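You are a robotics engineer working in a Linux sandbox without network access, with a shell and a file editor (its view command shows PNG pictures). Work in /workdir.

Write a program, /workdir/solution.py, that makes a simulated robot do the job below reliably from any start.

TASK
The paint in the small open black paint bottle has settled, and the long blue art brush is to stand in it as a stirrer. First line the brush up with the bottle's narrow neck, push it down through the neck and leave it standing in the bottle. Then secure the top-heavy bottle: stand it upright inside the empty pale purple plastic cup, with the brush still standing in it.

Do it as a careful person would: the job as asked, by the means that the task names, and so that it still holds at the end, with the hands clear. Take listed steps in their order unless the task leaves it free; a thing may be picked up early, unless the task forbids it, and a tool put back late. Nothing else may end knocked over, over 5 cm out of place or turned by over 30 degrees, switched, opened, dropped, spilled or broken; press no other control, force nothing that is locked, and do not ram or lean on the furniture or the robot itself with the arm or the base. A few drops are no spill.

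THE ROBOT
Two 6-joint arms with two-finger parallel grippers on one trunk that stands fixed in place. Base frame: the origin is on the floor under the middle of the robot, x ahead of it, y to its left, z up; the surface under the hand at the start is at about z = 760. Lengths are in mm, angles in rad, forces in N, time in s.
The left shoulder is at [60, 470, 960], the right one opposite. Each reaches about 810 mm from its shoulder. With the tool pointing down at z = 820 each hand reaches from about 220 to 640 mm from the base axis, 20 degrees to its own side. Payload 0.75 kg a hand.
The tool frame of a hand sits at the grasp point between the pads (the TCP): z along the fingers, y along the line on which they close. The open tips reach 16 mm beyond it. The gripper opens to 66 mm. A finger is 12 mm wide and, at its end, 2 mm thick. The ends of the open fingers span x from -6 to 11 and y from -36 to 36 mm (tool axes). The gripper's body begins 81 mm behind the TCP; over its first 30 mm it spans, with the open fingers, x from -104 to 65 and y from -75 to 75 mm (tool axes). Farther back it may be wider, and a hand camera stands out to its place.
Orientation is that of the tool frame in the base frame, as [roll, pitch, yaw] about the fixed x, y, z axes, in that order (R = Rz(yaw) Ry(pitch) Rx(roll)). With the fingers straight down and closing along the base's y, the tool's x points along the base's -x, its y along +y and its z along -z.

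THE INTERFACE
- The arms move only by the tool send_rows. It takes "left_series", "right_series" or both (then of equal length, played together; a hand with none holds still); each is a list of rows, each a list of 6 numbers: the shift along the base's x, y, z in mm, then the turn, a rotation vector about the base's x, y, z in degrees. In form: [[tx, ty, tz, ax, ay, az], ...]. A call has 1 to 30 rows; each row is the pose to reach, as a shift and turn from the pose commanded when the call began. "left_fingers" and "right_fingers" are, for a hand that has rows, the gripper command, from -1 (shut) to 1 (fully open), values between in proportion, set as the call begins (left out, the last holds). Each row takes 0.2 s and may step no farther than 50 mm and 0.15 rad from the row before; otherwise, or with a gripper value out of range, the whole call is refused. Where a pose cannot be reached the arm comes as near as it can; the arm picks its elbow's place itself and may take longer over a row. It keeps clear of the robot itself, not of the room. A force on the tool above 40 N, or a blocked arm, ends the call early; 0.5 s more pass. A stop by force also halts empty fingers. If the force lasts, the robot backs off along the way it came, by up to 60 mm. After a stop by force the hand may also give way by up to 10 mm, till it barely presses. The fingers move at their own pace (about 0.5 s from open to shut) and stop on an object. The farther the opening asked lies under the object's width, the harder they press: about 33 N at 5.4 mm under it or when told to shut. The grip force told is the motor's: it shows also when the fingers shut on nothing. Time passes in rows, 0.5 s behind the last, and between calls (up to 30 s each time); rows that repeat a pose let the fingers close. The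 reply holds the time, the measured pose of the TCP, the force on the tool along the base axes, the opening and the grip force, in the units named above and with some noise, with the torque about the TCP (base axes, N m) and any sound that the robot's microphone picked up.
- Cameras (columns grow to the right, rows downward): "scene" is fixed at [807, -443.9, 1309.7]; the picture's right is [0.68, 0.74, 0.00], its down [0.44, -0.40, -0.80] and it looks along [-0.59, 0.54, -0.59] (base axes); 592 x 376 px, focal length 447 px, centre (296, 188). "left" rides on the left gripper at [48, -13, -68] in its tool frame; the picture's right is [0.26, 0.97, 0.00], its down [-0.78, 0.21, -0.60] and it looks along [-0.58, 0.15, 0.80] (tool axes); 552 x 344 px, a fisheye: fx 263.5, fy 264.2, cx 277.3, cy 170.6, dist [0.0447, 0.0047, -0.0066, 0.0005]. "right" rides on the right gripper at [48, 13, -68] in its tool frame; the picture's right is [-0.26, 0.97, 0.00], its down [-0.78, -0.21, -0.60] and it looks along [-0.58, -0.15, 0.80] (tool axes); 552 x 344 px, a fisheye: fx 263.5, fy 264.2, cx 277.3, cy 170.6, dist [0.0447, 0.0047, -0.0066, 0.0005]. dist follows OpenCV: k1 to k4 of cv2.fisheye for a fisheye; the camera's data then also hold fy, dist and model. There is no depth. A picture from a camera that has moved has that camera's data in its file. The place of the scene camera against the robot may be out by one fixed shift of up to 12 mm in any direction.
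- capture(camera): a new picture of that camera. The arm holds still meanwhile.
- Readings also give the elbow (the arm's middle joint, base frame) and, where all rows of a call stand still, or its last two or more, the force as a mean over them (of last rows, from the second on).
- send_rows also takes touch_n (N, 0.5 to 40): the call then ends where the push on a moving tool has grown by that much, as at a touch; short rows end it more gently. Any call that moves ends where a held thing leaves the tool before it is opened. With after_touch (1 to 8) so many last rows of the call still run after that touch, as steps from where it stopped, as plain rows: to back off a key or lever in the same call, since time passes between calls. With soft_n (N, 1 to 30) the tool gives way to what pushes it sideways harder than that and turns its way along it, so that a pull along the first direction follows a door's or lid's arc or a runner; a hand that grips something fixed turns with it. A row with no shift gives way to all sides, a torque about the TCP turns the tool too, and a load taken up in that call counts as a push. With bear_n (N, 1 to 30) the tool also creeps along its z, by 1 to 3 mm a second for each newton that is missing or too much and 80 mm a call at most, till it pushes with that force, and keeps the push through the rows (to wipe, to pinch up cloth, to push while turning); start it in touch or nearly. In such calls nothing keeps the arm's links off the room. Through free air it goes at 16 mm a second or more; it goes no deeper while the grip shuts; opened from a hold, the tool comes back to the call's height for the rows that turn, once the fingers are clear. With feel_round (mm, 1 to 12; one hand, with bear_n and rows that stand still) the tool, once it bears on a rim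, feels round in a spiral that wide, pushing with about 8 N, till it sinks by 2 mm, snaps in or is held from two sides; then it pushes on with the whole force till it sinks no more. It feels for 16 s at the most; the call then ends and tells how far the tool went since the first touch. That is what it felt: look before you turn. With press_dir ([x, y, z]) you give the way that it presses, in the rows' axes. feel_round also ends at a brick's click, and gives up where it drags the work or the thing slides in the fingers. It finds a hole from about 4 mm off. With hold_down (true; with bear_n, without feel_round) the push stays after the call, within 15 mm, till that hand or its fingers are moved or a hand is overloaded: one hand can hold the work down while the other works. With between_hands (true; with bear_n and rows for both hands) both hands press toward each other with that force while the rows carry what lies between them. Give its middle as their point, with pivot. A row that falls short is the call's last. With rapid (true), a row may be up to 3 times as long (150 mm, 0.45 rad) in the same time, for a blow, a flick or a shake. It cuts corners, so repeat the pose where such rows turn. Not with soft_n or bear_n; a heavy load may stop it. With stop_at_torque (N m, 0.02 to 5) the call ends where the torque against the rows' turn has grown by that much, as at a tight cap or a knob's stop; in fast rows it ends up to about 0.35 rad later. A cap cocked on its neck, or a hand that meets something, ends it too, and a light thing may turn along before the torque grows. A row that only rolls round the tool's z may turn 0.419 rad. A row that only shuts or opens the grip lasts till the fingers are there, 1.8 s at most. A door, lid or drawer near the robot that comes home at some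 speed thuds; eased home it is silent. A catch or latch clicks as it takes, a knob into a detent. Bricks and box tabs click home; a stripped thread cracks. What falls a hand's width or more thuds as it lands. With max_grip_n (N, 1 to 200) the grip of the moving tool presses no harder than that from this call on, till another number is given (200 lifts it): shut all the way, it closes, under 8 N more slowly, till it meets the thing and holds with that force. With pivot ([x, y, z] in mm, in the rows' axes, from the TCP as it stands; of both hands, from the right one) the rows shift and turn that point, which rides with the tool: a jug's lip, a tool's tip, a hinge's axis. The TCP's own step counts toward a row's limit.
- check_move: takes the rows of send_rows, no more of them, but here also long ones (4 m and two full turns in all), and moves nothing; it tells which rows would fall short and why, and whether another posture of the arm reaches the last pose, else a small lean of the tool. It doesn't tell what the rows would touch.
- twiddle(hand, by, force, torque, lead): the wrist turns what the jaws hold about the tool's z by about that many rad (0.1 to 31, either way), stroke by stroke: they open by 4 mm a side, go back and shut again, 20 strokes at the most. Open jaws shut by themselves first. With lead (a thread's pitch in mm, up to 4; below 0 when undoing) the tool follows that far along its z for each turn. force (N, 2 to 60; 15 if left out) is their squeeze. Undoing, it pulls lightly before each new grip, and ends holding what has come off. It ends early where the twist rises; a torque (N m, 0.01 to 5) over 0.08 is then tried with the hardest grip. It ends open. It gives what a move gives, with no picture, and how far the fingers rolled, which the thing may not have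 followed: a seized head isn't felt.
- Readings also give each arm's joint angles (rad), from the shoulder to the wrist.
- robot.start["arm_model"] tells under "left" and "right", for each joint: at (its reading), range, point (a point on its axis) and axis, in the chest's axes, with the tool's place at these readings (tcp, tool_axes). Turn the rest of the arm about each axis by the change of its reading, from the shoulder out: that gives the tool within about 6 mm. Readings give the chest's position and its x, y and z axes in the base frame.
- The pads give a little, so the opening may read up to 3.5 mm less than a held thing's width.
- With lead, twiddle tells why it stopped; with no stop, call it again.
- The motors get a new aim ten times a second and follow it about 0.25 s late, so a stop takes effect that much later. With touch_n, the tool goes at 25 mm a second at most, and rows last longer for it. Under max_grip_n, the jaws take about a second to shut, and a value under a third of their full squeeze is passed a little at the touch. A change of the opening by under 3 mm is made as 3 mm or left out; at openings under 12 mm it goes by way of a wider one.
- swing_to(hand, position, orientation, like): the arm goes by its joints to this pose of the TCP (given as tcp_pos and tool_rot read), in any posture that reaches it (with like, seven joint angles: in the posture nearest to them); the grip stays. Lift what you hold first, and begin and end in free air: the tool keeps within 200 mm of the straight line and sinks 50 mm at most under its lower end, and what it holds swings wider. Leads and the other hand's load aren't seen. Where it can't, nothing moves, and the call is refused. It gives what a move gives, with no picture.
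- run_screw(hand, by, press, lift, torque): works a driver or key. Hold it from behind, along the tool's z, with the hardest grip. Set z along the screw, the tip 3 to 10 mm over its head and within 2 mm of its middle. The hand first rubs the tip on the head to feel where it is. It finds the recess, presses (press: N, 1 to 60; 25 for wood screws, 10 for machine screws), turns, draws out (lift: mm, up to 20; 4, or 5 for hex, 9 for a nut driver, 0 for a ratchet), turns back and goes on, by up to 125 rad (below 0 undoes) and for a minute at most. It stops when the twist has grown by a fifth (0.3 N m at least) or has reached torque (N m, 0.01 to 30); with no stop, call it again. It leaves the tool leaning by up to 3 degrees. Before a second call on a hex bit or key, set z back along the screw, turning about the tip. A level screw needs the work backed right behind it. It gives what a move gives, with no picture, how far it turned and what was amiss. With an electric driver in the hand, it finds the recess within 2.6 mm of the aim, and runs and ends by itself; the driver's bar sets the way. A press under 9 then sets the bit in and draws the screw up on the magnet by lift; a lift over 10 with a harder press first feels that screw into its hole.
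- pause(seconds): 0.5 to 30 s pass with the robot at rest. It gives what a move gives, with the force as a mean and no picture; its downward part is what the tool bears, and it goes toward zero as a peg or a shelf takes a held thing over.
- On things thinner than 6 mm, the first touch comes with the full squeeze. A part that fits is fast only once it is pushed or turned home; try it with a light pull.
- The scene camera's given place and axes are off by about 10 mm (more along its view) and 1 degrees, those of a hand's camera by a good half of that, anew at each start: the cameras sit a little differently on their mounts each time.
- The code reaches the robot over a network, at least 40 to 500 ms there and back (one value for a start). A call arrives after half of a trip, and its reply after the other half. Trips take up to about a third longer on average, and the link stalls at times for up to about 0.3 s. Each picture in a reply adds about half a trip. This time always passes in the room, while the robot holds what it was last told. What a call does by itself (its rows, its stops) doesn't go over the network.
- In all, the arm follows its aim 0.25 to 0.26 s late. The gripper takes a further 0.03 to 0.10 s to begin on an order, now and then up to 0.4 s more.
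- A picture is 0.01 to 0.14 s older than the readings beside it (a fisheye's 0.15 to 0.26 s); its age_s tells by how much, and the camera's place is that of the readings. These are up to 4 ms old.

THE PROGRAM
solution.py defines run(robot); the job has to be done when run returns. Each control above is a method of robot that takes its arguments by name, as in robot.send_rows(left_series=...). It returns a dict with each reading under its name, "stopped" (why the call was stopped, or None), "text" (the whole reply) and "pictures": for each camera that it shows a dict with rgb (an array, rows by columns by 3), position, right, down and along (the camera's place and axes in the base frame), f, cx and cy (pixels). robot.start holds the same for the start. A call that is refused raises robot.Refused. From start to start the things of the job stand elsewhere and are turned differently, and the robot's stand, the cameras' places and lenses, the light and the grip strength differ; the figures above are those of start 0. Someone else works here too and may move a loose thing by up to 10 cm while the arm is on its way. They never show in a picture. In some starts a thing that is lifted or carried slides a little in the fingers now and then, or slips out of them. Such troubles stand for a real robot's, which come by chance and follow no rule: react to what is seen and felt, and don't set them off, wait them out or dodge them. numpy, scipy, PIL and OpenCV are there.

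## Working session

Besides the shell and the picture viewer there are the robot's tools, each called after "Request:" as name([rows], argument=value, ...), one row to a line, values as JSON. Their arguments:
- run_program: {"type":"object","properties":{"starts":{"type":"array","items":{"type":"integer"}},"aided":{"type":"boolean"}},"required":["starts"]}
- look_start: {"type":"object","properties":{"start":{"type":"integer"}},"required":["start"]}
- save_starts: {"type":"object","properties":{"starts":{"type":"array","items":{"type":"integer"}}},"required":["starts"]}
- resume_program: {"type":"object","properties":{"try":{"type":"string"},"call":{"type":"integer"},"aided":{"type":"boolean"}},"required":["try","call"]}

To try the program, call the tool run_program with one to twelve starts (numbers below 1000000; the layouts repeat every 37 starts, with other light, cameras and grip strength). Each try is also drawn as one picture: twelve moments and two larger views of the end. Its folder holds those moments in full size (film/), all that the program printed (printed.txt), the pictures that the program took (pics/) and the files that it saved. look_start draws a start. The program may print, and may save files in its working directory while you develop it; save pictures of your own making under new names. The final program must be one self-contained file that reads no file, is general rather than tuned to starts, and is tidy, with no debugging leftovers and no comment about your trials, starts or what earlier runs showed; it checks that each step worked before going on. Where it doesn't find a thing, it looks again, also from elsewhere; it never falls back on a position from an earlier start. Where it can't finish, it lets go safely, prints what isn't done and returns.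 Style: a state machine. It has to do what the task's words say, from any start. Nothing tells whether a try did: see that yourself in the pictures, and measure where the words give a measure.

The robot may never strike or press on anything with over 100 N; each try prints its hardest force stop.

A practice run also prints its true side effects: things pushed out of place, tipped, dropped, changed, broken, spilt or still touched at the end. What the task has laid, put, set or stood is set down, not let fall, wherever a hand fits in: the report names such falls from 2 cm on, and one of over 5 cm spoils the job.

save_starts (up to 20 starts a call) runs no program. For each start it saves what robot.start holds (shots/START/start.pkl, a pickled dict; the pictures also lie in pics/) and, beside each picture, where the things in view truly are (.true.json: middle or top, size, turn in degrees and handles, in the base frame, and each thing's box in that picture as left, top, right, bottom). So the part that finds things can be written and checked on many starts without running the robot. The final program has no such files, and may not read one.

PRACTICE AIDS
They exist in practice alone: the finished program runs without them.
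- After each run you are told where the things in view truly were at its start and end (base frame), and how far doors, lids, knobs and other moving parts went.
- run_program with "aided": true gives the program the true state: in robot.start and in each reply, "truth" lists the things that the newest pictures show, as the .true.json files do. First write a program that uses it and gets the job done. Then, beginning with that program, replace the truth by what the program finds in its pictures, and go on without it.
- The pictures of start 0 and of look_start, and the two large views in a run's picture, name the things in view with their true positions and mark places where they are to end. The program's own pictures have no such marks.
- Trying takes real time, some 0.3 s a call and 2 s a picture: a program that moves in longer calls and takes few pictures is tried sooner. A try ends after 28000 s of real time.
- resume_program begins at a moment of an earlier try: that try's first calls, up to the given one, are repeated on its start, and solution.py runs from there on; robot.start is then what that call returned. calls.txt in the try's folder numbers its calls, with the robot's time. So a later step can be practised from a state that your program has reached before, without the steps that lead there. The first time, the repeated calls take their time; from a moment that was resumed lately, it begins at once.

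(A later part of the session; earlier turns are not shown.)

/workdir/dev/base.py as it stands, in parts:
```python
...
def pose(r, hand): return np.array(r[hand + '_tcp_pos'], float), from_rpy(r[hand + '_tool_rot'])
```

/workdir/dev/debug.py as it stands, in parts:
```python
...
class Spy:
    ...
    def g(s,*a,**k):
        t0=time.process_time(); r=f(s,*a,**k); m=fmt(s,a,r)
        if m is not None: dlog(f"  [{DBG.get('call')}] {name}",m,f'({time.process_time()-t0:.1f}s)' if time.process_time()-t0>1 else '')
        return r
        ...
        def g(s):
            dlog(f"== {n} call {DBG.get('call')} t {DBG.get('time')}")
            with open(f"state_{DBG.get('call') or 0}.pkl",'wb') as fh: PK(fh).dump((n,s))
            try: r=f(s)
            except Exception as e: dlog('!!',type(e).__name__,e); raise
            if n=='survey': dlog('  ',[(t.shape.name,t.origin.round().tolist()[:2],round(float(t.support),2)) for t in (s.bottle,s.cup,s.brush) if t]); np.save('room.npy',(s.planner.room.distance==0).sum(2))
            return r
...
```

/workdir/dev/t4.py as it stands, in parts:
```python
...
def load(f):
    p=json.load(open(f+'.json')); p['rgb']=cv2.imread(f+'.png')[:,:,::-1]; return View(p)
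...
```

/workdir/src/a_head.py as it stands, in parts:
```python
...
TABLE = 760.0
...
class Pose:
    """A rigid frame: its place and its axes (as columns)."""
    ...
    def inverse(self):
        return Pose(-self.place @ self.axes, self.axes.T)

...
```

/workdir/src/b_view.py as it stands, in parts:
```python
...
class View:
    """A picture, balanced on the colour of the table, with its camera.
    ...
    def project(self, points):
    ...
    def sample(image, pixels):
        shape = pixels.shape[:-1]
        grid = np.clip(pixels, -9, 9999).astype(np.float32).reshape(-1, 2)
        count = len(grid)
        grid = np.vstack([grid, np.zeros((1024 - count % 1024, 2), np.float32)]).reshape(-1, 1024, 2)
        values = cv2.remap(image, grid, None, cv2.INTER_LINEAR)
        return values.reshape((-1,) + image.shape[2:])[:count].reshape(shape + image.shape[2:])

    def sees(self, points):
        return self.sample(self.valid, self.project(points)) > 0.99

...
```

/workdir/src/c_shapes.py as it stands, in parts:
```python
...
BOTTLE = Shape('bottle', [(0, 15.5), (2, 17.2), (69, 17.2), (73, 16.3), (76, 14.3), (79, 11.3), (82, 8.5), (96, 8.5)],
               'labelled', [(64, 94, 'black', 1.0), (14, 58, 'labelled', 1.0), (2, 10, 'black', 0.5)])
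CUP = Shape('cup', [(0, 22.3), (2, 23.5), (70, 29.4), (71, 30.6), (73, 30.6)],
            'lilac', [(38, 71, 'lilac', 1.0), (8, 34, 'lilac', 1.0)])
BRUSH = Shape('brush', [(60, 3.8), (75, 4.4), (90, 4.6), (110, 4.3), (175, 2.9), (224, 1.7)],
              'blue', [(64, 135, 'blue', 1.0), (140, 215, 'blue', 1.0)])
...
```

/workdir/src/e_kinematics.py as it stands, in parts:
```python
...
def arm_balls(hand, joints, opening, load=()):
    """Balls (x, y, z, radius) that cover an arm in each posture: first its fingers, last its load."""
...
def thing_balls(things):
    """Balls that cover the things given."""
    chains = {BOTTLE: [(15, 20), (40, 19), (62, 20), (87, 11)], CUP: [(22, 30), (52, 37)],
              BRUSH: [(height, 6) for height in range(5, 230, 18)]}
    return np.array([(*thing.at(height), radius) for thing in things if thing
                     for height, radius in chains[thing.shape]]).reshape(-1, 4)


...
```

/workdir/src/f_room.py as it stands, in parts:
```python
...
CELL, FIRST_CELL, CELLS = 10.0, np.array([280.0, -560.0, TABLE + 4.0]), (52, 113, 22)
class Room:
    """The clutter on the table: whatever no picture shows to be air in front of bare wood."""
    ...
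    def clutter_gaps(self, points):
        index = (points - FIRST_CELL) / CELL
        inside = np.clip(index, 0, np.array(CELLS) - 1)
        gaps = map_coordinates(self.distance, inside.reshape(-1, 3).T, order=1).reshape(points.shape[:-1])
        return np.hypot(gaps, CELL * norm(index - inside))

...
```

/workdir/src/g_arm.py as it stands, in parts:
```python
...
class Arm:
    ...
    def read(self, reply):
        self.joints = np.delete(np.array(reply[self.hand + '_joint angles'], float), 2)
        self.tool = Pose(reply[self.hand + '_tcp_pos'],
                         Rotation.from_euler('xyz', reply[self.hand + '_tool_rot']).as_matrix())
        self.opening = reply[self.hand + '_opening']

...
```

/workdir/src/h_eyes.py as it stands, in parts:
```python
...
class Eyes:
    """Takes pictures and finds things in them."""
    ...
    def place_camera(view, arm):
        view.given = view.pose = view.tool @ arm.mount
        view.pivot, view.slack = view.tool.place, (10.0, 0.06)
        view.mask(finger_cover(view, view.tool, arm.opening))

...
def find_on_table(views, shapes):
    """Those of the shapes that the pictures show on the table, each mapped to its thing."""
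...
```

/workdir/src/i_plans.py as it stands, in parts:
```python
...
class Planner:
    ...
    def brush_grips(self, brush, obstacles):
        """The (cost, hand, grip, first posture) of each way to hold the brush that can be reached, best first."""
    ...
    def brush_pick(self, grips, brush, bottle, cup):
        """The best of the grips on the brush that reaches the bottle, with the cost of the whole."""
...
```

```bash
cd /workdir && dev/s 019_start12; dev/s 019_start0; dev/s 019_start14 | head -12; grep -h "hand err" runs/019*/debug.txt | sed -E 's/ +/ /g' | cut -c1-120
```

```text
#### 019_start12
== survey call None t 0.0
 [('bottle', [437.0, 85.0], 0.86), ('cup', [319.0, 19.0], 0.93), ('brush', [394.0, -154.0], 0.69)]
== pick_brush call 21 t 20.4
 [21] brush_pick 126 right [130.0, -0.26, 1.0, 0.0] 
 [35] touch_down 5.4 
 [40] touch_down 4.9 
== line_up call 43 t 51.2
 M3 [53, 57] bottle 0.91 brush 0.75 offset [-16.4 -1.4 142.4] tilt [-3.1 1.6]
 T [-22. 1. 206.] M [-22.5 1.7 206.7] tilts 0 90
 M4 [60, 64] bottle 0.88 brush 0.93 offset [ 0.9 -0.9 110.6] tilt [ 0.3 -0.2]
 T [ 2. -1. 175.] M [ 1.5 -1.3 175.1] tilts 0 91
== push_down call 64 t 76.8
 M5 [72, 76] bottle 0.86 brush 0.94 offset [-0. -0.3 68.1] tilt [-0.1 0.4]
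 T [ 0. 1. 133.] M [ -0.2 0.5 132.6] tilts 0 90
 [86] touch_down -1.1 
== check_brush call 89 t 110.3
 M6 [90, 93] bottle 0.88 brush 0.80 offset [ 2. 0.5 -6. ] tilt [-1.9 -0.3]
 T [-2. -1. 69.] M [-1.9 -0.1 58.4] tilts 0 92
== lift_bottle call 93 t 113.8
 [93] bottle_carry 13 left [-0.87, 0.21, -1.75] 
== carry_bottle call 110 t 138.8
 M10 [118, 122] cup 0.80 bottle 0.44 offset [ 0.9 -10.3 105.4] tilt [6.7 7.6]
 T [ 4. -8. 119.] M [ 6.5 -3.9 116.1] tilts 0 2
 M11 [127, 131] cup 0.80 bottle 0.60 offset [ 0.6 4.8 88.9] tilt [-5.4 -8.7]
 T [ -4. -3. 101.] M [-3.9 -2.5 99.6] tilts 0 8
 M12 [134, 138] cup 0.81 bottle 0.68 offset [ 0.3 -1. 86.3] tilt [-1.1 0.3]
 T [ 0. -1. 98.] M [-0.6 -0.8 97.8] tilts 0 2
== lower_bottle call 138 t 177.0
 [150] touch_down 0.8 
== check_end call 153 t 199.3
 M13 [154, 158] cup 0.87 brush 0.79 offset [ 6.5 -5.4 5.4] tilt [-3.6 3. ]
 T [-1. 0. 83.] M [-0.6 0.4 81.1] tilts 0 93
== finish call 158 t 203.9
#### 019_start0
== survey call None t 0.0
 [('bottle', [448.0, 185.0], 0.82), ('cup', [410.0, 33.0], 0.62), ('brush', [485.0, -239.0], 0.8)]
== pick_brush call 21 t 21.7
 [21] brush_pick 145 right [156.0, 0.21, 1.0, -0.3] 
 [34] touch_down 6.7 
 [39] touch_down 4.4 
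!! Setback the fingers did not close on the brush
== recover call 40 t 48.2
== survey call 44 t 55.0
 [('bottle', [445.0, 187.0], 0.78), ('cup', [408.0, 35.0], 0.6), ('brush', [485.0, -237.0], 0.66)]
== pick_brush call 69 t 81.6
 [69] brush_pick 158 right [170.0, 0.0, 1.0, -0.15] 
 [82] touch_down 8.4 
 [86] touch_down 7.0 
== line_up call 89 t 112.8
 M6 [100, 104] bottle 0.86 brush 0.89 offset [-12.8 -4.5 132.9] tilt [3.2 0.5]
 T [ -8. -4. 196.] M [ -6.5 -3.5 197.2] tilts 0 90
 M7 [107, 111] bottle 0.93 brush 0.91 offset [ 2.3 -0.2 112.1] tilt [-0.4 -0.1]
 T [ 0. -1. 176.] M [ 1.5 -0.4 176.6] tilts 0 92
== push_down call 111 t 140.2
 M8 [119, 123] bottle 0.74 brush 0.81 offset [ 1.1 -1.6 62.8] tilt [-0.5 0. ]
 T [ -1. -2. 126.] M [ 0.1 -1.6 127.3] tilts 0 92
 [132] touch_down 0.4 
== check_brush call 135 t 173.9
 M9 [136, 139] bottle 0.87 brush 0.87 offset [ 0.5 0.2 -2.2] tilt [-0.2 -1.1]
 T [-1. -2. 69.] M [ 0.1 -2. 62.2] tilts 0 93
== lift_bottle call 139 t 177.3
 [139] bottle_carry 81 left [-0.52, 0.35, 0.17] 
 FORCE 146 37
== carry_bottle call 160 t 206.7
 M14 [168, 172] cup 0.94 bottle 0.69 offset [-0.3 5.5 96.7] tilt [1.9 0.8]
 T [ 0. 5. 109.] M [ 1.2 6.2 108.1] tilts 0 2
 M15 [175, 179] FAILED the pictures do not agree on the bottle
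!! Setback the pictures do not agree on the bottle
== recover call 179 t 234.2
== survey call 182 t 239.9
 [('bottle', [445.0, 187.0], 0.78), ('cup', [419.0, 30.0], 0.47), ('brush', [446.0, 187.0], 0.0)]
== carry_bottle call 192 t 250.3
 M16 [200, 204] cup 0.92 bottle 0.68 offset [11.7 1.7 97. ] tilt [ 0.3 -0. ]
 T [ 12. 0. 110.] M [ 12. 1.7 108.5] tilts 0 1
 M17 [208, 213] cup 0.88 bottle 0.52 offset [-1.2 0.6 85.1] tilt [-0.5 -0.2]
 T [-2. -2. 98.] M [-1.6 0.4 96.6] tilts 0 0
== lower_bottle call 213 t 276.9
 [225] touch_down -1.5 
== check_end call 228 t 299.8
 M18 [229, 233] cup 0.91 brush 0.82 offset [-1.9 0.8 -5.1] tilt [ 1.5 -2.8]
 T [ 2. -7. 83.] M [ 1. -4.7 70.8] tilts 0 95
== finish call 233 t 304.7
#### 019_start14
== survey call None t 0.0
 [('bottle', [378.0, 120.0], 0.53), ('cup', [378.0, 17.0], 0.93), ('brush', [528.0, -114.0], 0.84)]
== pick_brush call 21 t 23.9
 [21] brush_pick inf None 0 
== shift_bottle call 21 t 23.9
 [21] bottle_shift inf None 
!! Setback there is no better place for the bottle
== recover call 21 t 23.9
== survey call 23 t 29.0
 [('bottle', [375.0, 119.0], 0.88), ('cup', [375.0, 17.0], 0.95), ('brush', [526.0, -115.0], 0.79)]
== pick_brush call 48 t 57.6
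 M0 [25] brush [ 511.5 -244.9 764.7] sup 0.91 hand err [-0.4 0.3 9.3] [-3.1 -2.3 -0.2]
 M1 [28] brush [ 506.6 -238.2 764.7] sup 0.99 hand err [ 0. -0.1 -3.1] [1.5 0.8 0. ]
 M2 [31] brush [ 501.7 -235.2 764.7] sup 0.91 hand err [ 0. -0. -1.2] [2.4 1.1 0. ]
 M3 [73] brush [ 498.5 -238.2 764.7] sup 0.96 hand err [-0.2 0.1 9.5] [ 0.1 -0.4 -0.1]
 M4 [76] brush [ 500.8 -234.9 764.7] sup 1.00 hand err [-0. -0. -2.] [ 0.3 0.2 -0. ]
 M5 [79] brush [ 498.9 -231.6 764.7] sup 0.86 hand err [ 0. -0. 0.4] [1.3 0.5 0. ]
 M10 [148] bottle [450.2 198.4 760. ] sup 0.60 hand err [-0.1 -0.3 -2.8] [ 1.5 -0.9 -0.1]
 M11 [151] bottle [452.4 196.8 760. ] sup 0.68 hand err [-0. 0. 2.8] [-0.6 -1.1 0. ]
 M12 [155] bottle [454.7 194.5 760. ] sup 0.60 hand err [-0. 0. 0.2] [0. 2.2 0. ]
 M13 [159] bottle [454.5 194.6 760. ] sup 0.61 hand err [ 0. -0. 0.] [0.2 0.9 0. ]
 M0 [25] brush [ 394.1 -148.8 764.7] sup 1.00 hand err [-0.1 -0.2 11.6] [-0.8 -0.1 0.1]
 M1 [28] brush [ 394.6 -150. 764.7] sup 0.83 hand err [-0. 0. -6.4] [1.3 0.1 0. ]
 M2 [31] brush [ 396. -158.5 764.7] sup 0.74 hand err [-0. 0.1 -3.3] [-1.3 -0.1 -0. ]
 M7 [103] bottle [422.2 71.5 760. ] sup 0.95 hand err [ 0.4 0.4 -6.6] [1. 2.9 0.1]
 M8 [106] bottle [420.5 76.4 760. ] sup 0.82 hand err [ 0. -0. -1.3] [-0.5 -0.5 -0. ]
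 M9 [109] bottle [424. 76.3 760. ] sup 0.70 hand err [-0. 0. -0.] [-1.5 -1.2 0. ]
 M0 [25] brush [ 256. -207.7 764.7] sup 0.99 hand err [-0.1 0.2 10.6] [0. 1.7 0.1]
 M1 [28] brush [ 259.1 -203. 764.7] sup 0.98 hand err [-0. -0. -4.9] [-0.2 -2.2 0. ]
 M2 [31] brush [ 264.5 -203.3 764.7] sup 0.93 hand err [-0. 0. 3.5] [-0.1 -0.6 -0. ]
 M7 [99] bottle [384.6 139.3 760. ] sup 0.95 hand err [-0.2 -0. 5.4] [ 2.3 -2.7 0. ]
 M8 [102] bottle [385.1 139.3 760. ] sup 0.73 hand err [-0. 0. 0.5] [-0. 0.1 0. ]
 M9 [106] bottle [384. 139.8 760. ] sup 0.68 hand err [ 0. -0. 1.3] [-0.5 0.8 0. ]
```

View /workdir/runs/019_start14/pics/000_scene.png

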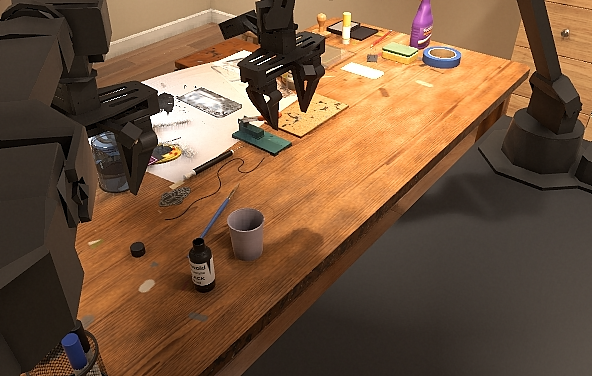

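```bash
cd /workdir && sed -n '/== pick_brush call 21/,/== recover/p' runs/019_start0/debug.txt | cut -c1-170; sed -n '/== pick_brush call 69/,/== line_up/p' runs/019_start0/debug.txt | cut -c1-170; cat > dev/st.py <<'E'
exec(open('/workdir/dev/lib.py').read())
class FakeRobot:
    class Refused(Exception): pass
class UP_(pickle.Unpickler):
    def persistent_load(s,k): return FakeRobot() if k=='ROBOT' else globals()[k]
def state(run,call):
    d=glob.glob(f'/workdir/runs/{run}*')[0]
    return UP_(open(f'{d}/state_{call}.pkl','rb')).load()[1]
def roompic(job,f='/workdir/dev/g.png'):
    h=(job.planner.room.distance==0).sum(2); k=8
    im=cv2.applyColorMap(np.clip(h*18,0,255).astype(np.uint8),cv2.COLORMAP_JET); im[h==0]=255; im[(job.planner.room.bare==0)&(h==0)]=200
    im=cv2.resize(im,None,fx=k,fy=k,interpolation=cv2.INTER_NEAREST)
    for b in thing_balls([job.bottle,job.cup,job.brush]):
        p=((b[:2]-FIRST_CELL[:2])/CELL+.5)*k; cv2.circle(im,(int(p[1]),int(p[0])),int(b[3]/CELL*k),(0,0,0),1)
    cv2.imwrite(f,im[::-1,::-1])
E
cat > dev/t22.py <<'E'
exec(open('/workdir/dev/st.py').read())
j=state('019_start14',21); roompic(j)
P=j.planner
G=P.brush_grips(j.brush,thing_balls([j.bottle,j.cup])); print([(round(g[0]),g[1],np.round(g[2],2).tolist()) for g in G])
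P.room=Room([],[])
G=P.brush_grips(j.brush,thing_balls([j.bottle,j.cup])); print([(round(g[0]),g[1],np.round(g[2],2).tolist()) for g in G])
print(P.brush_pick(G,j.brush,j.bottle,j.cup))
E
python dev/t22.py
```

```text
== pick_brush call 21 t 21.7
  [21] brush_pick 145 right [156.0, 0.21, 1.0, -0.3] 
  [22] set_fingers r 32.0 -> 32.0 
  [23] swing r [ 86  46 164 -41  92 -81] at [ 418.8 -149.   865.2] err [0.  0.5 1.1] 
  M0 [25] brush [ 511.5 -244.9  764.7] sup 0.91 hand err [-0.4  0.3  9.3] [-3.1 -2.3 -0.2]
  [26] move r to [ 422.7 -101.6  813.4] err [0.6 0.  0. ] 
  M1 [28] brush [ 506.6 -238.2  764.7] sup 0.99 hand err [ 0.  -0.1 -3.1] [1.5 0.8 0. ]
  [29] move r to [429.1 -93.5 788. ] err [ 1.  -0.1 -1.1] 
  M2 [31] brush [ 501.7 -235.2  764.7] sup 0.91 hand err [ 0.  -0.  -1.2] [2.4 1.1 0. ]
  [32] move r to [431.9 -89.6 779. ] err [1.6 0.8 2.8] 
  [33] move r to [431.9 -89.6 775.5] err [1.9 1.1 6.2] 
  [34] touch_down 6.7 
  [35] set_fingers r 16.0 -> 16.0 
  [36] move r to [431.9 -89.6 779. ] err [0.8 1.  1.1] 
  [37] move r to [431.9 -89.6 775.5] err [0.9 1.2 4. ] 
  [38] move r to [431.9 -89.6 772. ] err [1.3 1.3 7.4] 
  [39] touch_down 4.4 
  [40] set_fingers r 0.0 -> 0.0 
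!! Setback the fingers did not close on the brush
== recover call 40 t 48.2
== pick_brush call 69 t 81.6
  [69] brush_pick 158 right [170.0, 0.0, 1.0, -0.15] 
  [70] set_fingers r 32.0 -> 32.0 
  [71] swing r [  70   49  154   -6   98 -117] at [ 443.4 -162.7  868.1] err [ 1.  -0.4  0.8] 
  M3 [73] brush [ 498.5 -238.2  764.7] sup 0.96 hand err [-0.2  0.1  9.5] [ 0.1 -0.4 -0.1]
  [74] move r to [426.5 -80.9 813.2] err [ 0.7  0.2 -0.2] 
  M4 [76] brush [ 500.8 -234.9  764.7] sup 1.00 hand err [-0. -0. -2.] [ 0.3  0.2 -0. ]
  [77] move r to [432.9 -75.8 785.6] err [ 1.3  0.8 -1.1] 
  M5 [79] brush [ 498.9 -231.6  764.7] sup 0.86 hand err [ 0.  -0.   0.4] [1.3 0.5 0. ]
  [80] move r to [433.9 -71.4 774.4] err [ 2.1 -1.3  4.3] 
  [81] move r to [433.9 -71.4 770.9] err [ 3.  -0.3  7.9] 
  [82] touch_down 8.4 
  [83] set_fingers r 16.0 -> 16.0 
  [84] move r to [433.9 -71.4 774.4] err [2.  0.8 3. ] 
  [85] move r to [433.9 -71.4 770.9] err [2.3 1.  6.5] 
  [86] touch_down 7.0 
  [87] set_fingers r 0.0 -> 4.0 
  [88] move r to [436.8 -69.9 907.9] err [1.1 0.5 0.9] 
== line_up call 89 t 112.8
[(108, 'right', [130.0, -0.26, 1.0, -0.3]), (113, 'right', [130.0, -0.52, 1.0, -0.3]), (115, 'right', [143.0, -0.52, 1.0, -0.3]), (123, 'right', [130.0, -0.26, -1.0, -0.3]), (124, 'right', [143.0, -0.26, -1.0, -0.3]), (126, 'right', [156.0, -0.52, 1.0, -0.3]), (128, 'right', [130.0, -0.52, -1.0, -0.3]), (131, 'right', [143.0, -0.52, -1.0, -0.3]), (136, 'right', [156.0, -0.52, -1.0, -0.3])]
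[(87, 'left', [156.0, 0.42, -1.0, 0.15]), (87, 'left', [170.0, 0.42, -1.0, 0.15]), (88, 'right', [130.0, -0.52, 1.0, -0.3]), (90, 'left', [170.0, 0.42, 1.0, 0.0]), (94, 'left', [156.0, 0.42, 1.0, 0.15]), (94, 'left', [143.0, 0.42, 1.0, 0.15]), (97, 'left', [143.0, 0.42, -1.0, 0.15]), (104, 'right', [143.0, -0.52, 1.0, -0.3]), (106, 'left', [130.0, 0.42, 1.0, 0.15]), (108, 'right', [130.0, -0.26, 1.0, -0.3]), (112, 'left', [130.0, 0.42, -1.0, 0.15]), (114, 'right', [143.0, -0.52, -1.0, -0.3]), (114, 'right', [130.0, -0.52, -1.0, -0.15]), (115, 'left', [170.0, 0.21, -1.0, 0.15]), (120, 'right', [130.0, -0.26, -1.0, -0.3]), (122, 'left', [143.0, 0.21, -1.0, 0.0]), (123, 'left', [156.0, 0.21, -1.0, 0.15]), (124, 'right', [143.0, -0.26, -1.0, -0.3]), (126, 'right', [156.0, -0.52, 1.0, -0.3]), (131, 'right', [156.0, -0.52, -1.0, -0.3]), (142, 'left', [130.0, 0.21, -1.0, 0.0]), (172, 'right', [170.0, -0.52, -1.0, -0.15])]
(np.float64(91.18753088298148), 'left', (156.0, np.float64(0.4188790204786391), -1.0, 0.15), array([ 0.6 ,  0.56,  1.5 ,  0.47,  0.86, -0.83]))
```

View /workdir/dev/g.png

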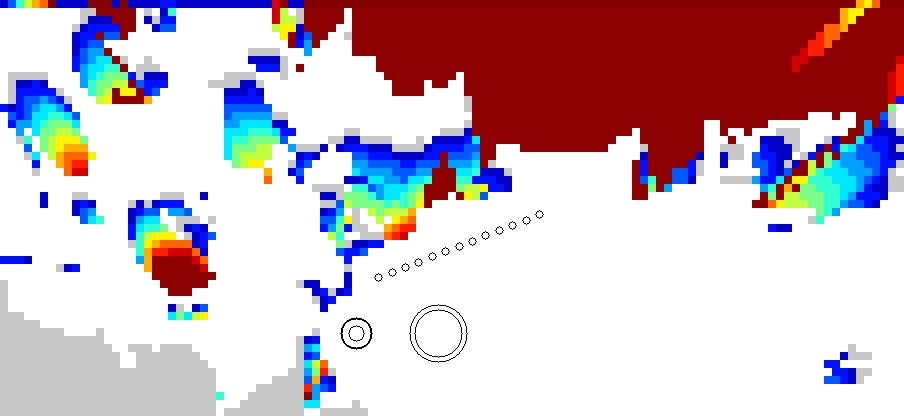

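```bash
cd /workdir && ls runs/019_start14/pics | head -20; head -24 runs/019_start14/calls.txt; cat runs/019_start14/pics/001_*.json | head -c 700; cat dev/t19.py | head -30
```

```text
000_left.json
000_left.png
000_right.json
000_right.png
000_scene.json
000_scene.png
007_right.json
007_right.png
010_right.json
010_right.png
018_left.json
018_left.png
021_left.json
021_left.png
025_scene.json
025_scene.png
032_right.json
032_right.png
036_right.json
036_right.png
1 1.5 s swing_to
2 2.7 s send_rows
3 4.2 s send_rows
4 5.4 s swing_to
5 6.6 s send_rows
6 6.8 s capture
7 8.6 s swing_to
8 9.8 s send_rows
9 10.0 s capture
10 11.8 s swing_to
11 13.0 s send_rows
12 14.6 s send_rows
13 16.4 s swing_to
14 17.6 s send_rows
15 17.8 s capture
16 19.5 s swing_to
17 20.7 s send_rows
18 20.9 s capture
19 22.7 s swing_to
20 23.9 s send_rows
21 24.1 s capture
22 27.5 s send_rows
23 29.0 s send_rows
24 30.6 s send_rows
exec(open('/workdir/dev/lib.py').read())
def things(s):
    T=truth(s); b=T['art brush']; ax=-heading(np.radians(b['yaw']))
    return Thing(BOTTLE,[*T['black paint bottle']['centre'][:2],760],UP),Thing(CUP,[*T['plastic cup']['centre'][:2],760],UP),Thing(BRUSH,np.array([*b['centre'][:2],764.7])-112.5*ax,ax)
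if __name__=='__main__':
  P=Planner()
  for s in range(37):
    bo,cu,br=things(s); t0=time.time()
    a=P.brush_pick(HANDS,br,bo,thing_balls([bo,cu])); a0=P.brush_pick(HANDS,br,None,thing_balls([bo,cu]))
    c=P.bottle_carry(HANDS,bo,cu.at(4.),CUP_HOVER,[cu])
    print(s,bo.origin[:2].round(),cu.origin[:2].round(),br.middle[:2].round(),round(a[0],0),a[1],np.round(a[2] or 0,2),'| alone',round(a0[0],0),'| carry',round(c[0],0),c[1],round(time.time()-t0,1))cat: 'runs/019_start14/pics/001_*.json': No such file or directory
```

```bash
cd /workdir && cat >> dev/st.py <<'E'
def survey_views(run):
    import os
    d=glob.glob(f'/workdir/runs/{run}*')[0]; cache=d+'/sv.pkl'
    calls=sorted(int(f.split('_')[-1][:-4]) for f in glob.glob(d+'/state_*.pkl')); j=state(run,calls[1])
    n=len([l for l in open(d+'/calls.txt') if l.strip().endswith('capture') and int(l.split()[0])<=calls[1]])
    fs=[x[:-4] for x in sorted(glob.glob(d+'/pics/*.png')) if '/000_' not in x][:n]; views=[]
    for f in fs:
        v=View(loadpic(f)); c=f.split('_')[-1]
        if c!='scene': a=j.arms[c]; a.opening=66.; v.tool=v.given@a.nominal_mount.inverse(); Eyes.place_camera(v,a)
        views.append(v)
    if os.path.exists(cache):
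        for v,p in zip(views,pickle.load(open(cache,'rb'))): v.pose=Pose(*p)
    else:
        find_on_table(views,[CUP,BOTTLE,BRUSH]); pickle.dump([(v.pose.place,v.pose.axes) for v in views],open(cache,'wb'))
    return j,views
E
cat > dev/t23.py <<'E'
exec(open('/workdir/dev/st.py').read())
j,views=survey_views(sys.argv[1])
x,y=np.meshgrid(np.arange(900,240,-4.),np.arange(700,-700,-4.),indexing='ij'); g=np.stack([x,y,0*x+TABLE],-1)
ims=[];lo=[];hi=[];n=0
for v in views:
    c=v.sample(v.colour,v.project(g)); s=v.sees(g); ims.append((255*np.clip(c[...,::-1]*s[...,None]/255,0,1)**.7).astype(np.uint8))
    L=np.log(cv2.blur(c,(3,3))+15); s=cv2.erode(s.astype(np.uint8),np.ones((3,3)))>0; k=np.ones((5,5))
    lo.append(np.where(s[...,None],cv2.erode(L,k),-9)); hi.append(np.where(s[...,None],cv2.dilate(L,k),9)); n=n+s
d=(np.max(lo,0)-np.min(hi,0)).max(-1); im=cv2.applyColorMap(np.clip(d*255,0,255).astype(np.uint8),cv2.COLORMAP_JET); im[n<2]=0; im[n==2]//=2
tile([cv2.resize(i,None,fx=1.6,fy=1.6) for i in ims+[im]],2)
E
python dev/t23.py 019_start14
```

```text
(no output)
```

View /workdir/dev/g.png

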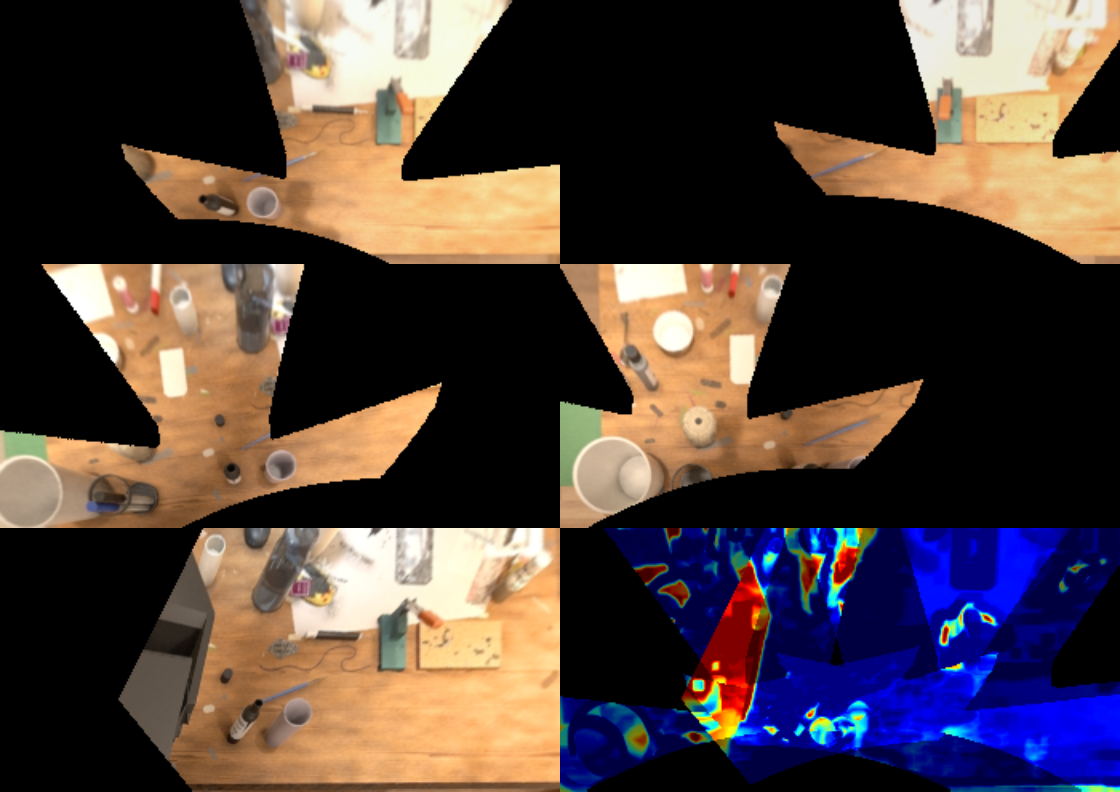

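```bash
cd /workdir && cat > solution.py <<'E'
import numpy as np
def run(robot):
    robot.capture(camera='right')
    r=robot.send_rows(right_series=[[0.0]*6]*4,right_fingers=-0.75); print(r['right_opening'],r['right_tcp_pos'],r['right_force'])
    robot.capture(camera='right')
    r=robot.send_rows(right_series=[[0.0]*6]*4,right_fingers=-1); print(r['right_opening'],r['right_tcp_pos'],r['right_force'])
    robot.capture(camera='right'); robot.capture(camera='scene')
E
sed -n 28,42p runs/019_start0/calls.txt
```

```text
28 32.4 s capture
29 34.4 s send_rows
30 35.4 s send_rows
31 35.6 s capture
32 37.2 s send_rows
33 38.6 s send_rows
34 39.7 s send_rows
35 41.5 s send_rows
36 42.8 s send_rows
37 44.0 s send_rows
38 45.5 s send_rows
39 46.5 s send_rows
40 48.2 s send_rows
41 49.8 s send_rows
42 52.5 s send_rows
```

Request:
resume_program(try="019_start0", call=39, aided=true)

```text
start 0: the program ran to its end; ended at 51 s after 6 calls; force stops 0; side effects: none; picture: runs/020_start0/film.png
truly, at the start (base frame, mm): art brush middle [449.0, -134.0, 765.0], turned -69.0 degrees; paint black top [450.0, 191.0, 764.0], turned 84.0 degrees; black paint bottle middle [450.0, 191.0, 808.0], turned 84.0 degrees; lilac cup top [413.0, 37.0, 764.0], turned -160.0 degrees; marker pen cap middle [342.0, 338.0, 877.0], turned 90.0 degrees; marker pen cap middle [327.0, 352.0, 877.0], turned 90.0 degrees; plastic cup middle [413.0, 37.0, 797.0], turned -160.0 degrees; black lacing cord middle [560.0, -105.0, 761.0]; marker pen middle [342.0, 338.0, 827.0], turned 90.0 degrees; marker pen middle [327.0, 352.0, 827.0], turned 90.0 degrees; punch lever middle [593.0, -270.0, 826.0], turned to -0.0 degrees (shut 0.0, open 24.0); awl middle [618.0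, -142.0, 767.0], turned -93.0 degrees; pen pot middle [350.0, 360.0, 809.0], turned 90.0 degrees; mask cut-out middle [595.0, -5.0, 761.0], turned -180.0 degrees; ball of twine middle [480.0, 350.0, 795.0], turned 90.0 degrees; lever punch middle [602.0, -270.0, 782.0], turned 90.0 degrees
truly, at the end (base frame, mm): art brush middle [453.0, -132.0, 765.0], turned -73.0 degrees; paint black top [450.0, 191.0, 764.0], turned 84.0 degrees; black paint bottle middle [450.0, 191.0, 808.0], turned 84.0 degrees; lilac cup top [413.0, 37.0, 764.0], turned -160.0 degrees; plastic cup middle [413.0, 37.0, 797.0], turned -160.0 degrees; black lacing cord middle [560.0, -105.0, 761.0]; mask cut-out middle [595.0, -5.0, 761.0], turned -180.0 degrees; awl middle [618.0, -142.0, 767.0], turned -93.0 degrees; lid middle [520.0, 140.0, 768.0], turned 90.0 degrees; punch lever middle [593.0, -270.0, 826.0], turned to -0.0 degrees (shut 0.0, open 24.0); marker pen cap middle [327.0, 352.0, 877.0], turned 90.0 degrees; marker pen cap middle [342.0, 338.0, 877.0], turned 90.0 degrees; lever punch middle [602.0, -270.0, 782.0], turned 90.0 degrees; plastic card middle [736.0, -49.0, 767.0], turned 90.0 degrees; rinse jar middle [720.0, 34.0, 813.0], turned 90.0 degrees; marker pen middle [327.0, 352.0, 827.0], turned 90.0 degrees
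truly, parts that move: punch lever turns from 0 (shut) to 24 (open) degrees: -0 at the start, -0 to -0 on the way, -0 at the end
8.0 [433.4, -86.6, 779.4] [-6.2, -8.2, 0.1]
0.0 [434.7, -85.3, 782.3] [-5.6, -7.8, 1.5]
```

```bash
cd /workdir && python - <<'E'
import cv2,glob,numpy as np
fs=[f for f in sorted(glob.glob('runs/020_start0/pics/*right.png')) if '/000' not in f]; print(fs)
ims=[cv2.resize((255*(cv2.imread(f)/255.)**.6).astype(np.uint8)[30:230,180:420],None,fx=2.2,fy=2.2,interpolation=cv2.INTER_CUBIC) for f in fs[-3:]]
cv2.imwrite('dev/g.png',np.hstack(ims))
E
```

```text
['runs/020_start0/pics/049_right.png', 'runs/020_start0/pics/051_right.png', 'runs/020_start0/pics/053_right.png']
```

View /workdir/dev/g.png

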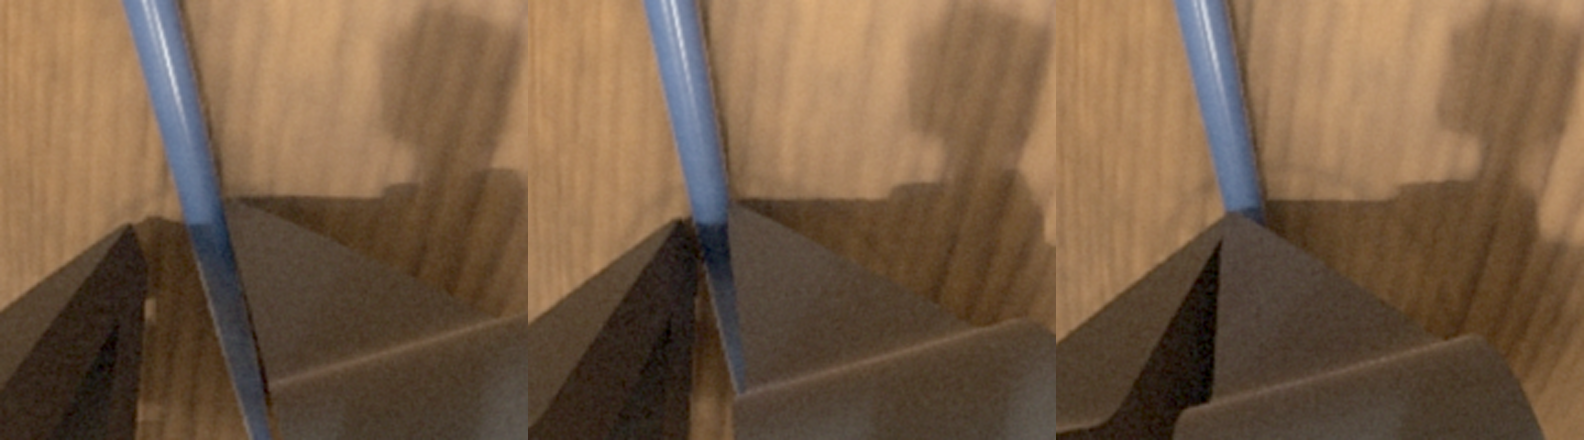

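```bash
cd /workdir && cat > solution.py <<'E'
import numpy as np
def run(robot):
    r=robot.send_rows(right_series=[[0.0]*6]*4); print(r['right_opening'],r['right_tcp_pos'],r['right_force'])
    r=robot.send_rows(right_series=[[0.0]*6]*4,right_fingers=-1); print(r['right_opening'],r['right_tcp_pos'],r['right_force'])
    r=robot.send_rows(right_series=[[0,0,10*k,0,0,0] for k in range(1,6)]); print(r['right_opening'],r['right_tcp_pos'],r['right_force'])
    robot.capture(camera='right')
E
sed -n '/== lift_bottle/,/== carry/p' runs/019_start0/debug.txt | cut -c1-150
```

```text
== lift_bottle call 139 t 177.3
  [139] bottle_carry 81 left [-0.52, 0.35, 0.17] 
  [140] swing r [ 28 -30 212 -24 134  54] at [ 319.9 -442.3 1000.6] err [0.4 0.9 3.9] 
  [141] swing r [ 17 -37 178   0 173  17] at [ 298.4 -430.4 1113.1] err [-1.6 -0.4  3.1] 
  [143] set_fingers l 66.0 -> 66.0 
  [144] swing l [   6    5  120   53  118 -162] at [ 533.9  346.  1223. ] err [-2.3  0.4  2.3] 
  [145] swing l [ 57 -32 260  -4 -36 -37] at [ 376.7  263.3 1005.9] err [0.3 0.2 5.7] 
   FORCE 146 37
  [146] swing l [ 79  29 266  30 -97  -6] at [364.2 227.6 879.7] err [ 6.2 -9.5 25.4] 
  M10 [148] bottle [450.2 198.4 760. ] sup 0.60 hand err [-0.1 -0.3 -2.8] [ 1.5 -0.9 -0.1]
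  [149] move l to [412.5 221.  872.3] err [ 1.1 -0.7  0.9] 
  M11 [151] bottle [452.4 196.8 760. ] sup 0.68 hand err [-0.   0.   2.8] [-0.6 -1.1  0. ]
  [152] move l to [451.2 197.9 854.1] err [ 0.1 -1.1  2.6] 
  [153] move l to [451.2 197.9 854.1] err [ 1.5  0.5 -1.1] 
  M12 [155] bottle [454.7 194.5 760. ] sup 0.60 hand err [-0.   0.   0.2] [0.  2.2 0. ]
  [156] move l to [453.5 195.6 853.9] err [ 0.1 -0.2  2.2] 
  [157] move l to [453.5 195.6 853.9] err [ 0.1 -0.6 -0.5] 
  M13 [159] bottle [454.5 194.6 760. ] sup 0.61 hand err [ 0. -0.  0.] [0.2 0.9 0. ]
  [160] set_fingers l 0.0 -> 15.6 
== carry_bottle call 160 t 206.7
```

Request:
resume_program(try="019_start0", call=38)

```text
start 0: the program ran to its end; ended at 50 s after 4 calls; force stops 0; side effects: brush is still touched; picture: runs/021_start0/film.png
truly, at the start (base frame, mm): art brush middle [449.0, -134.0, 765.0], turned -69.0 degrees; paint black top [450.0, 191.0, 764.0], turned 84.0 degrees; black paint bottle middle [450.0, 191.0, 808.0], turned 84.0 degrees; lilac cup top [413.0, 37.0, 764.0], turned -160.0 degrees; marker pen cap middle [342.0, 338.0, 877.0], turned 90.0 degrees; marker pen cap middle [327.0, 352.0, 877.0], turned 90.0 degrees; plastic cup middle [413.0, 37.0, 797.0], turned -160.0 degrees; black lacing cord middle [560.0, -105.0, 761.0]; marker pen middle [342.0, 338.0, 827.0], turned 90.0 degrees; marker pen middle [327.0, 352.0, 827.0], turned 90.0 degrees; punch lever middle [593.0, -270.0, 826.0], turned to -0.0 degrees (shut 0.0, open 24.0); awl middle [618.0, -142.0, 767.0], turned -93.0 degrees; pen pot middle [350.0, 360.0, 809.0], turned 90.0 degrees; mask cut-out middle [595.0, -5.0, 761.0], turned -180.0 degrees; ball of twine middle [480.0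, 350.0, 795.0], turned 90.0 degrees; lever punch middle [602.0, -270.0, 782.0], turned 90.0 degrees
truly, at the end (base frame, mm): art brush middle [445.0, -141.0, 781.0], turned -70.0 degrees; paint black top [450.0, 191.0, 764.0], turned 84.0 degrees; black paint bottle middle [450.0, 191.0, 808.0], turned 84.0 degrees; lilac cup top [413.0, 37.0, 764.0], turned -160.0 degrees; plastic cup middle [413.0, 37.0, 797.0], turned -160.0 degrees; black lacing cord middle [560.0, -105.0, 761.0]; mask cut-out middle [595.0, -5.0, 761.0], turned -180.0 degrees; awl middle [618.0, -142.0, 767.0], turned -93.0 degrees; punch lever middle [593.0, -270.0, 826.0], turned to -0.0 degrees (shut 0.0, open 24.0); marker pen cap middle [327.0, 352.0, 877.0], turned 90.0 degrees; lid middle [520.0, 140.0, 768.0], turned 90.0 degrees; marker pen cap middle [342.0, 338.0, 877.0], turned 90.0 degrees; lever punch middle [602.0, -270.0, 782.0], turned 90.0 degrees; marker pen middle [327.0, 352.0, 827.0], turned 90.0 degrees; marker pen middle [342.0, 338.0, 827.0], turned 90.0 degrees; plastic card middle [736.0, -49.0, 767.0], turned 90.0 degrees
truly, parts that move: punch lever turns from 0 (shut) to 24 (open) degrees: -0 at the start, -0 to -0 on the way, -0 at the end
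16.4 [433.3, -88.3, 779.3] [-14.0, -15.3, 19.2]
4.8 [434.3, -87.4, 777.6] [-5.0, -2.8, 16.2]
4.8 [425.7, -96.8, 792.3] [-0.9, -1.1, -7.9]
```

```bash
cd /workdir && cat > dev/t22.py <<'E'
exec(open('/workdir/dev/st.py').read())
j=state('019_start0',139); 
h=(j.planner.room.distance==0).sum(2)
ix=lambda x:int(round((x-280)/10)); iy=lambda y:int(round((y+560)/10))
print('   ',np.arange(300,420,10))
for x in range(410,290,-10): print(x,np.array([f'{v:3d}' for v in h[ix(x),iy(300):iy(420)]]).astype(int)*10)
q=np.array([79,29,266,30,-97,-6])/100; b=arm_balls('left',q,66.); print(np.c_[b,j.planner.room.clutter_gaps(b[:,:3])-b[:,3]][8:16])
ims=[cv2.imread(f) for f in sorted(glob.glob('runs/019_start0/film/*'))]; print(sorted(glob.glob('runs/019_start0/film/*')))
E
python dev/t22.py; python dev/t23.py 019_start0
```

```text
    [300 310 320 330 340 350 360 370 380 390 400 410]
410 [0 0 0 0 0 0 0 0 0 0 0 0]
400 [0 0 0 0 0 0 0 0 0 0 0 0]
390 [0 0 0 0 0 0 0 0 0 0 0 0]
380 [0 0 0 0 0 0 0 0 0 0 0 0]
370 [0 0 0 0 0 0 0 0 0 0 0 0]
360 [0 0 0 0 0 0 0 0 0 0 0 0]
350 [0 0 0 0 0 0 0 0 0 0 0 0]
340 [0 0 0 0 0 0 0 0 0 0 0 0]
330 [0 0 0 0 0 0 0 0 0 0 0 0]
320 [0 0 0 0 0 0 0 0 0 0 0 0]
310 [0 0 0 0 0 0 0 0 0 0 0 0]
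300 [0 0 0 0 0 0 0 0 0 0 0 0]
[[257.51 235.39 893.86  27.    84.87]
 [280.15 282.35 895.4   32.   123.23]
 [309.14 325.67 893.71  27.    97.37]
 [286.47 278.81 941.41  35.   120.36]
 [300.56 270.79 968.13  34.   120.92]
 [281.05 281.74 843.52  24.   110.94]
 [263.86 291.61 865.42  28.   124.83]
 [242.06 304.16 914.84  36.   118.06]]
['runs/019_start0/film/00_0s.png', 'runs/019_start0/film/01_22s.png', 'runs/019_start0/film/02_34s.png', 'runs/019_start0/film/03_59s.png', 'runs/019_start0/film/04_82s.png', 'runs/019_start0/film/05_93s.png', 'runs/019_start0/film/06_118s.png', 'runs/019_start0/film/07_142s.png', 'runs/019_start0/film/08_182s.png', 'runs/019_start0/film/09_229s.png', 'runs/019_start0/film/10_264s.png', 'runs/019_start0/film/11_317s.png']
```

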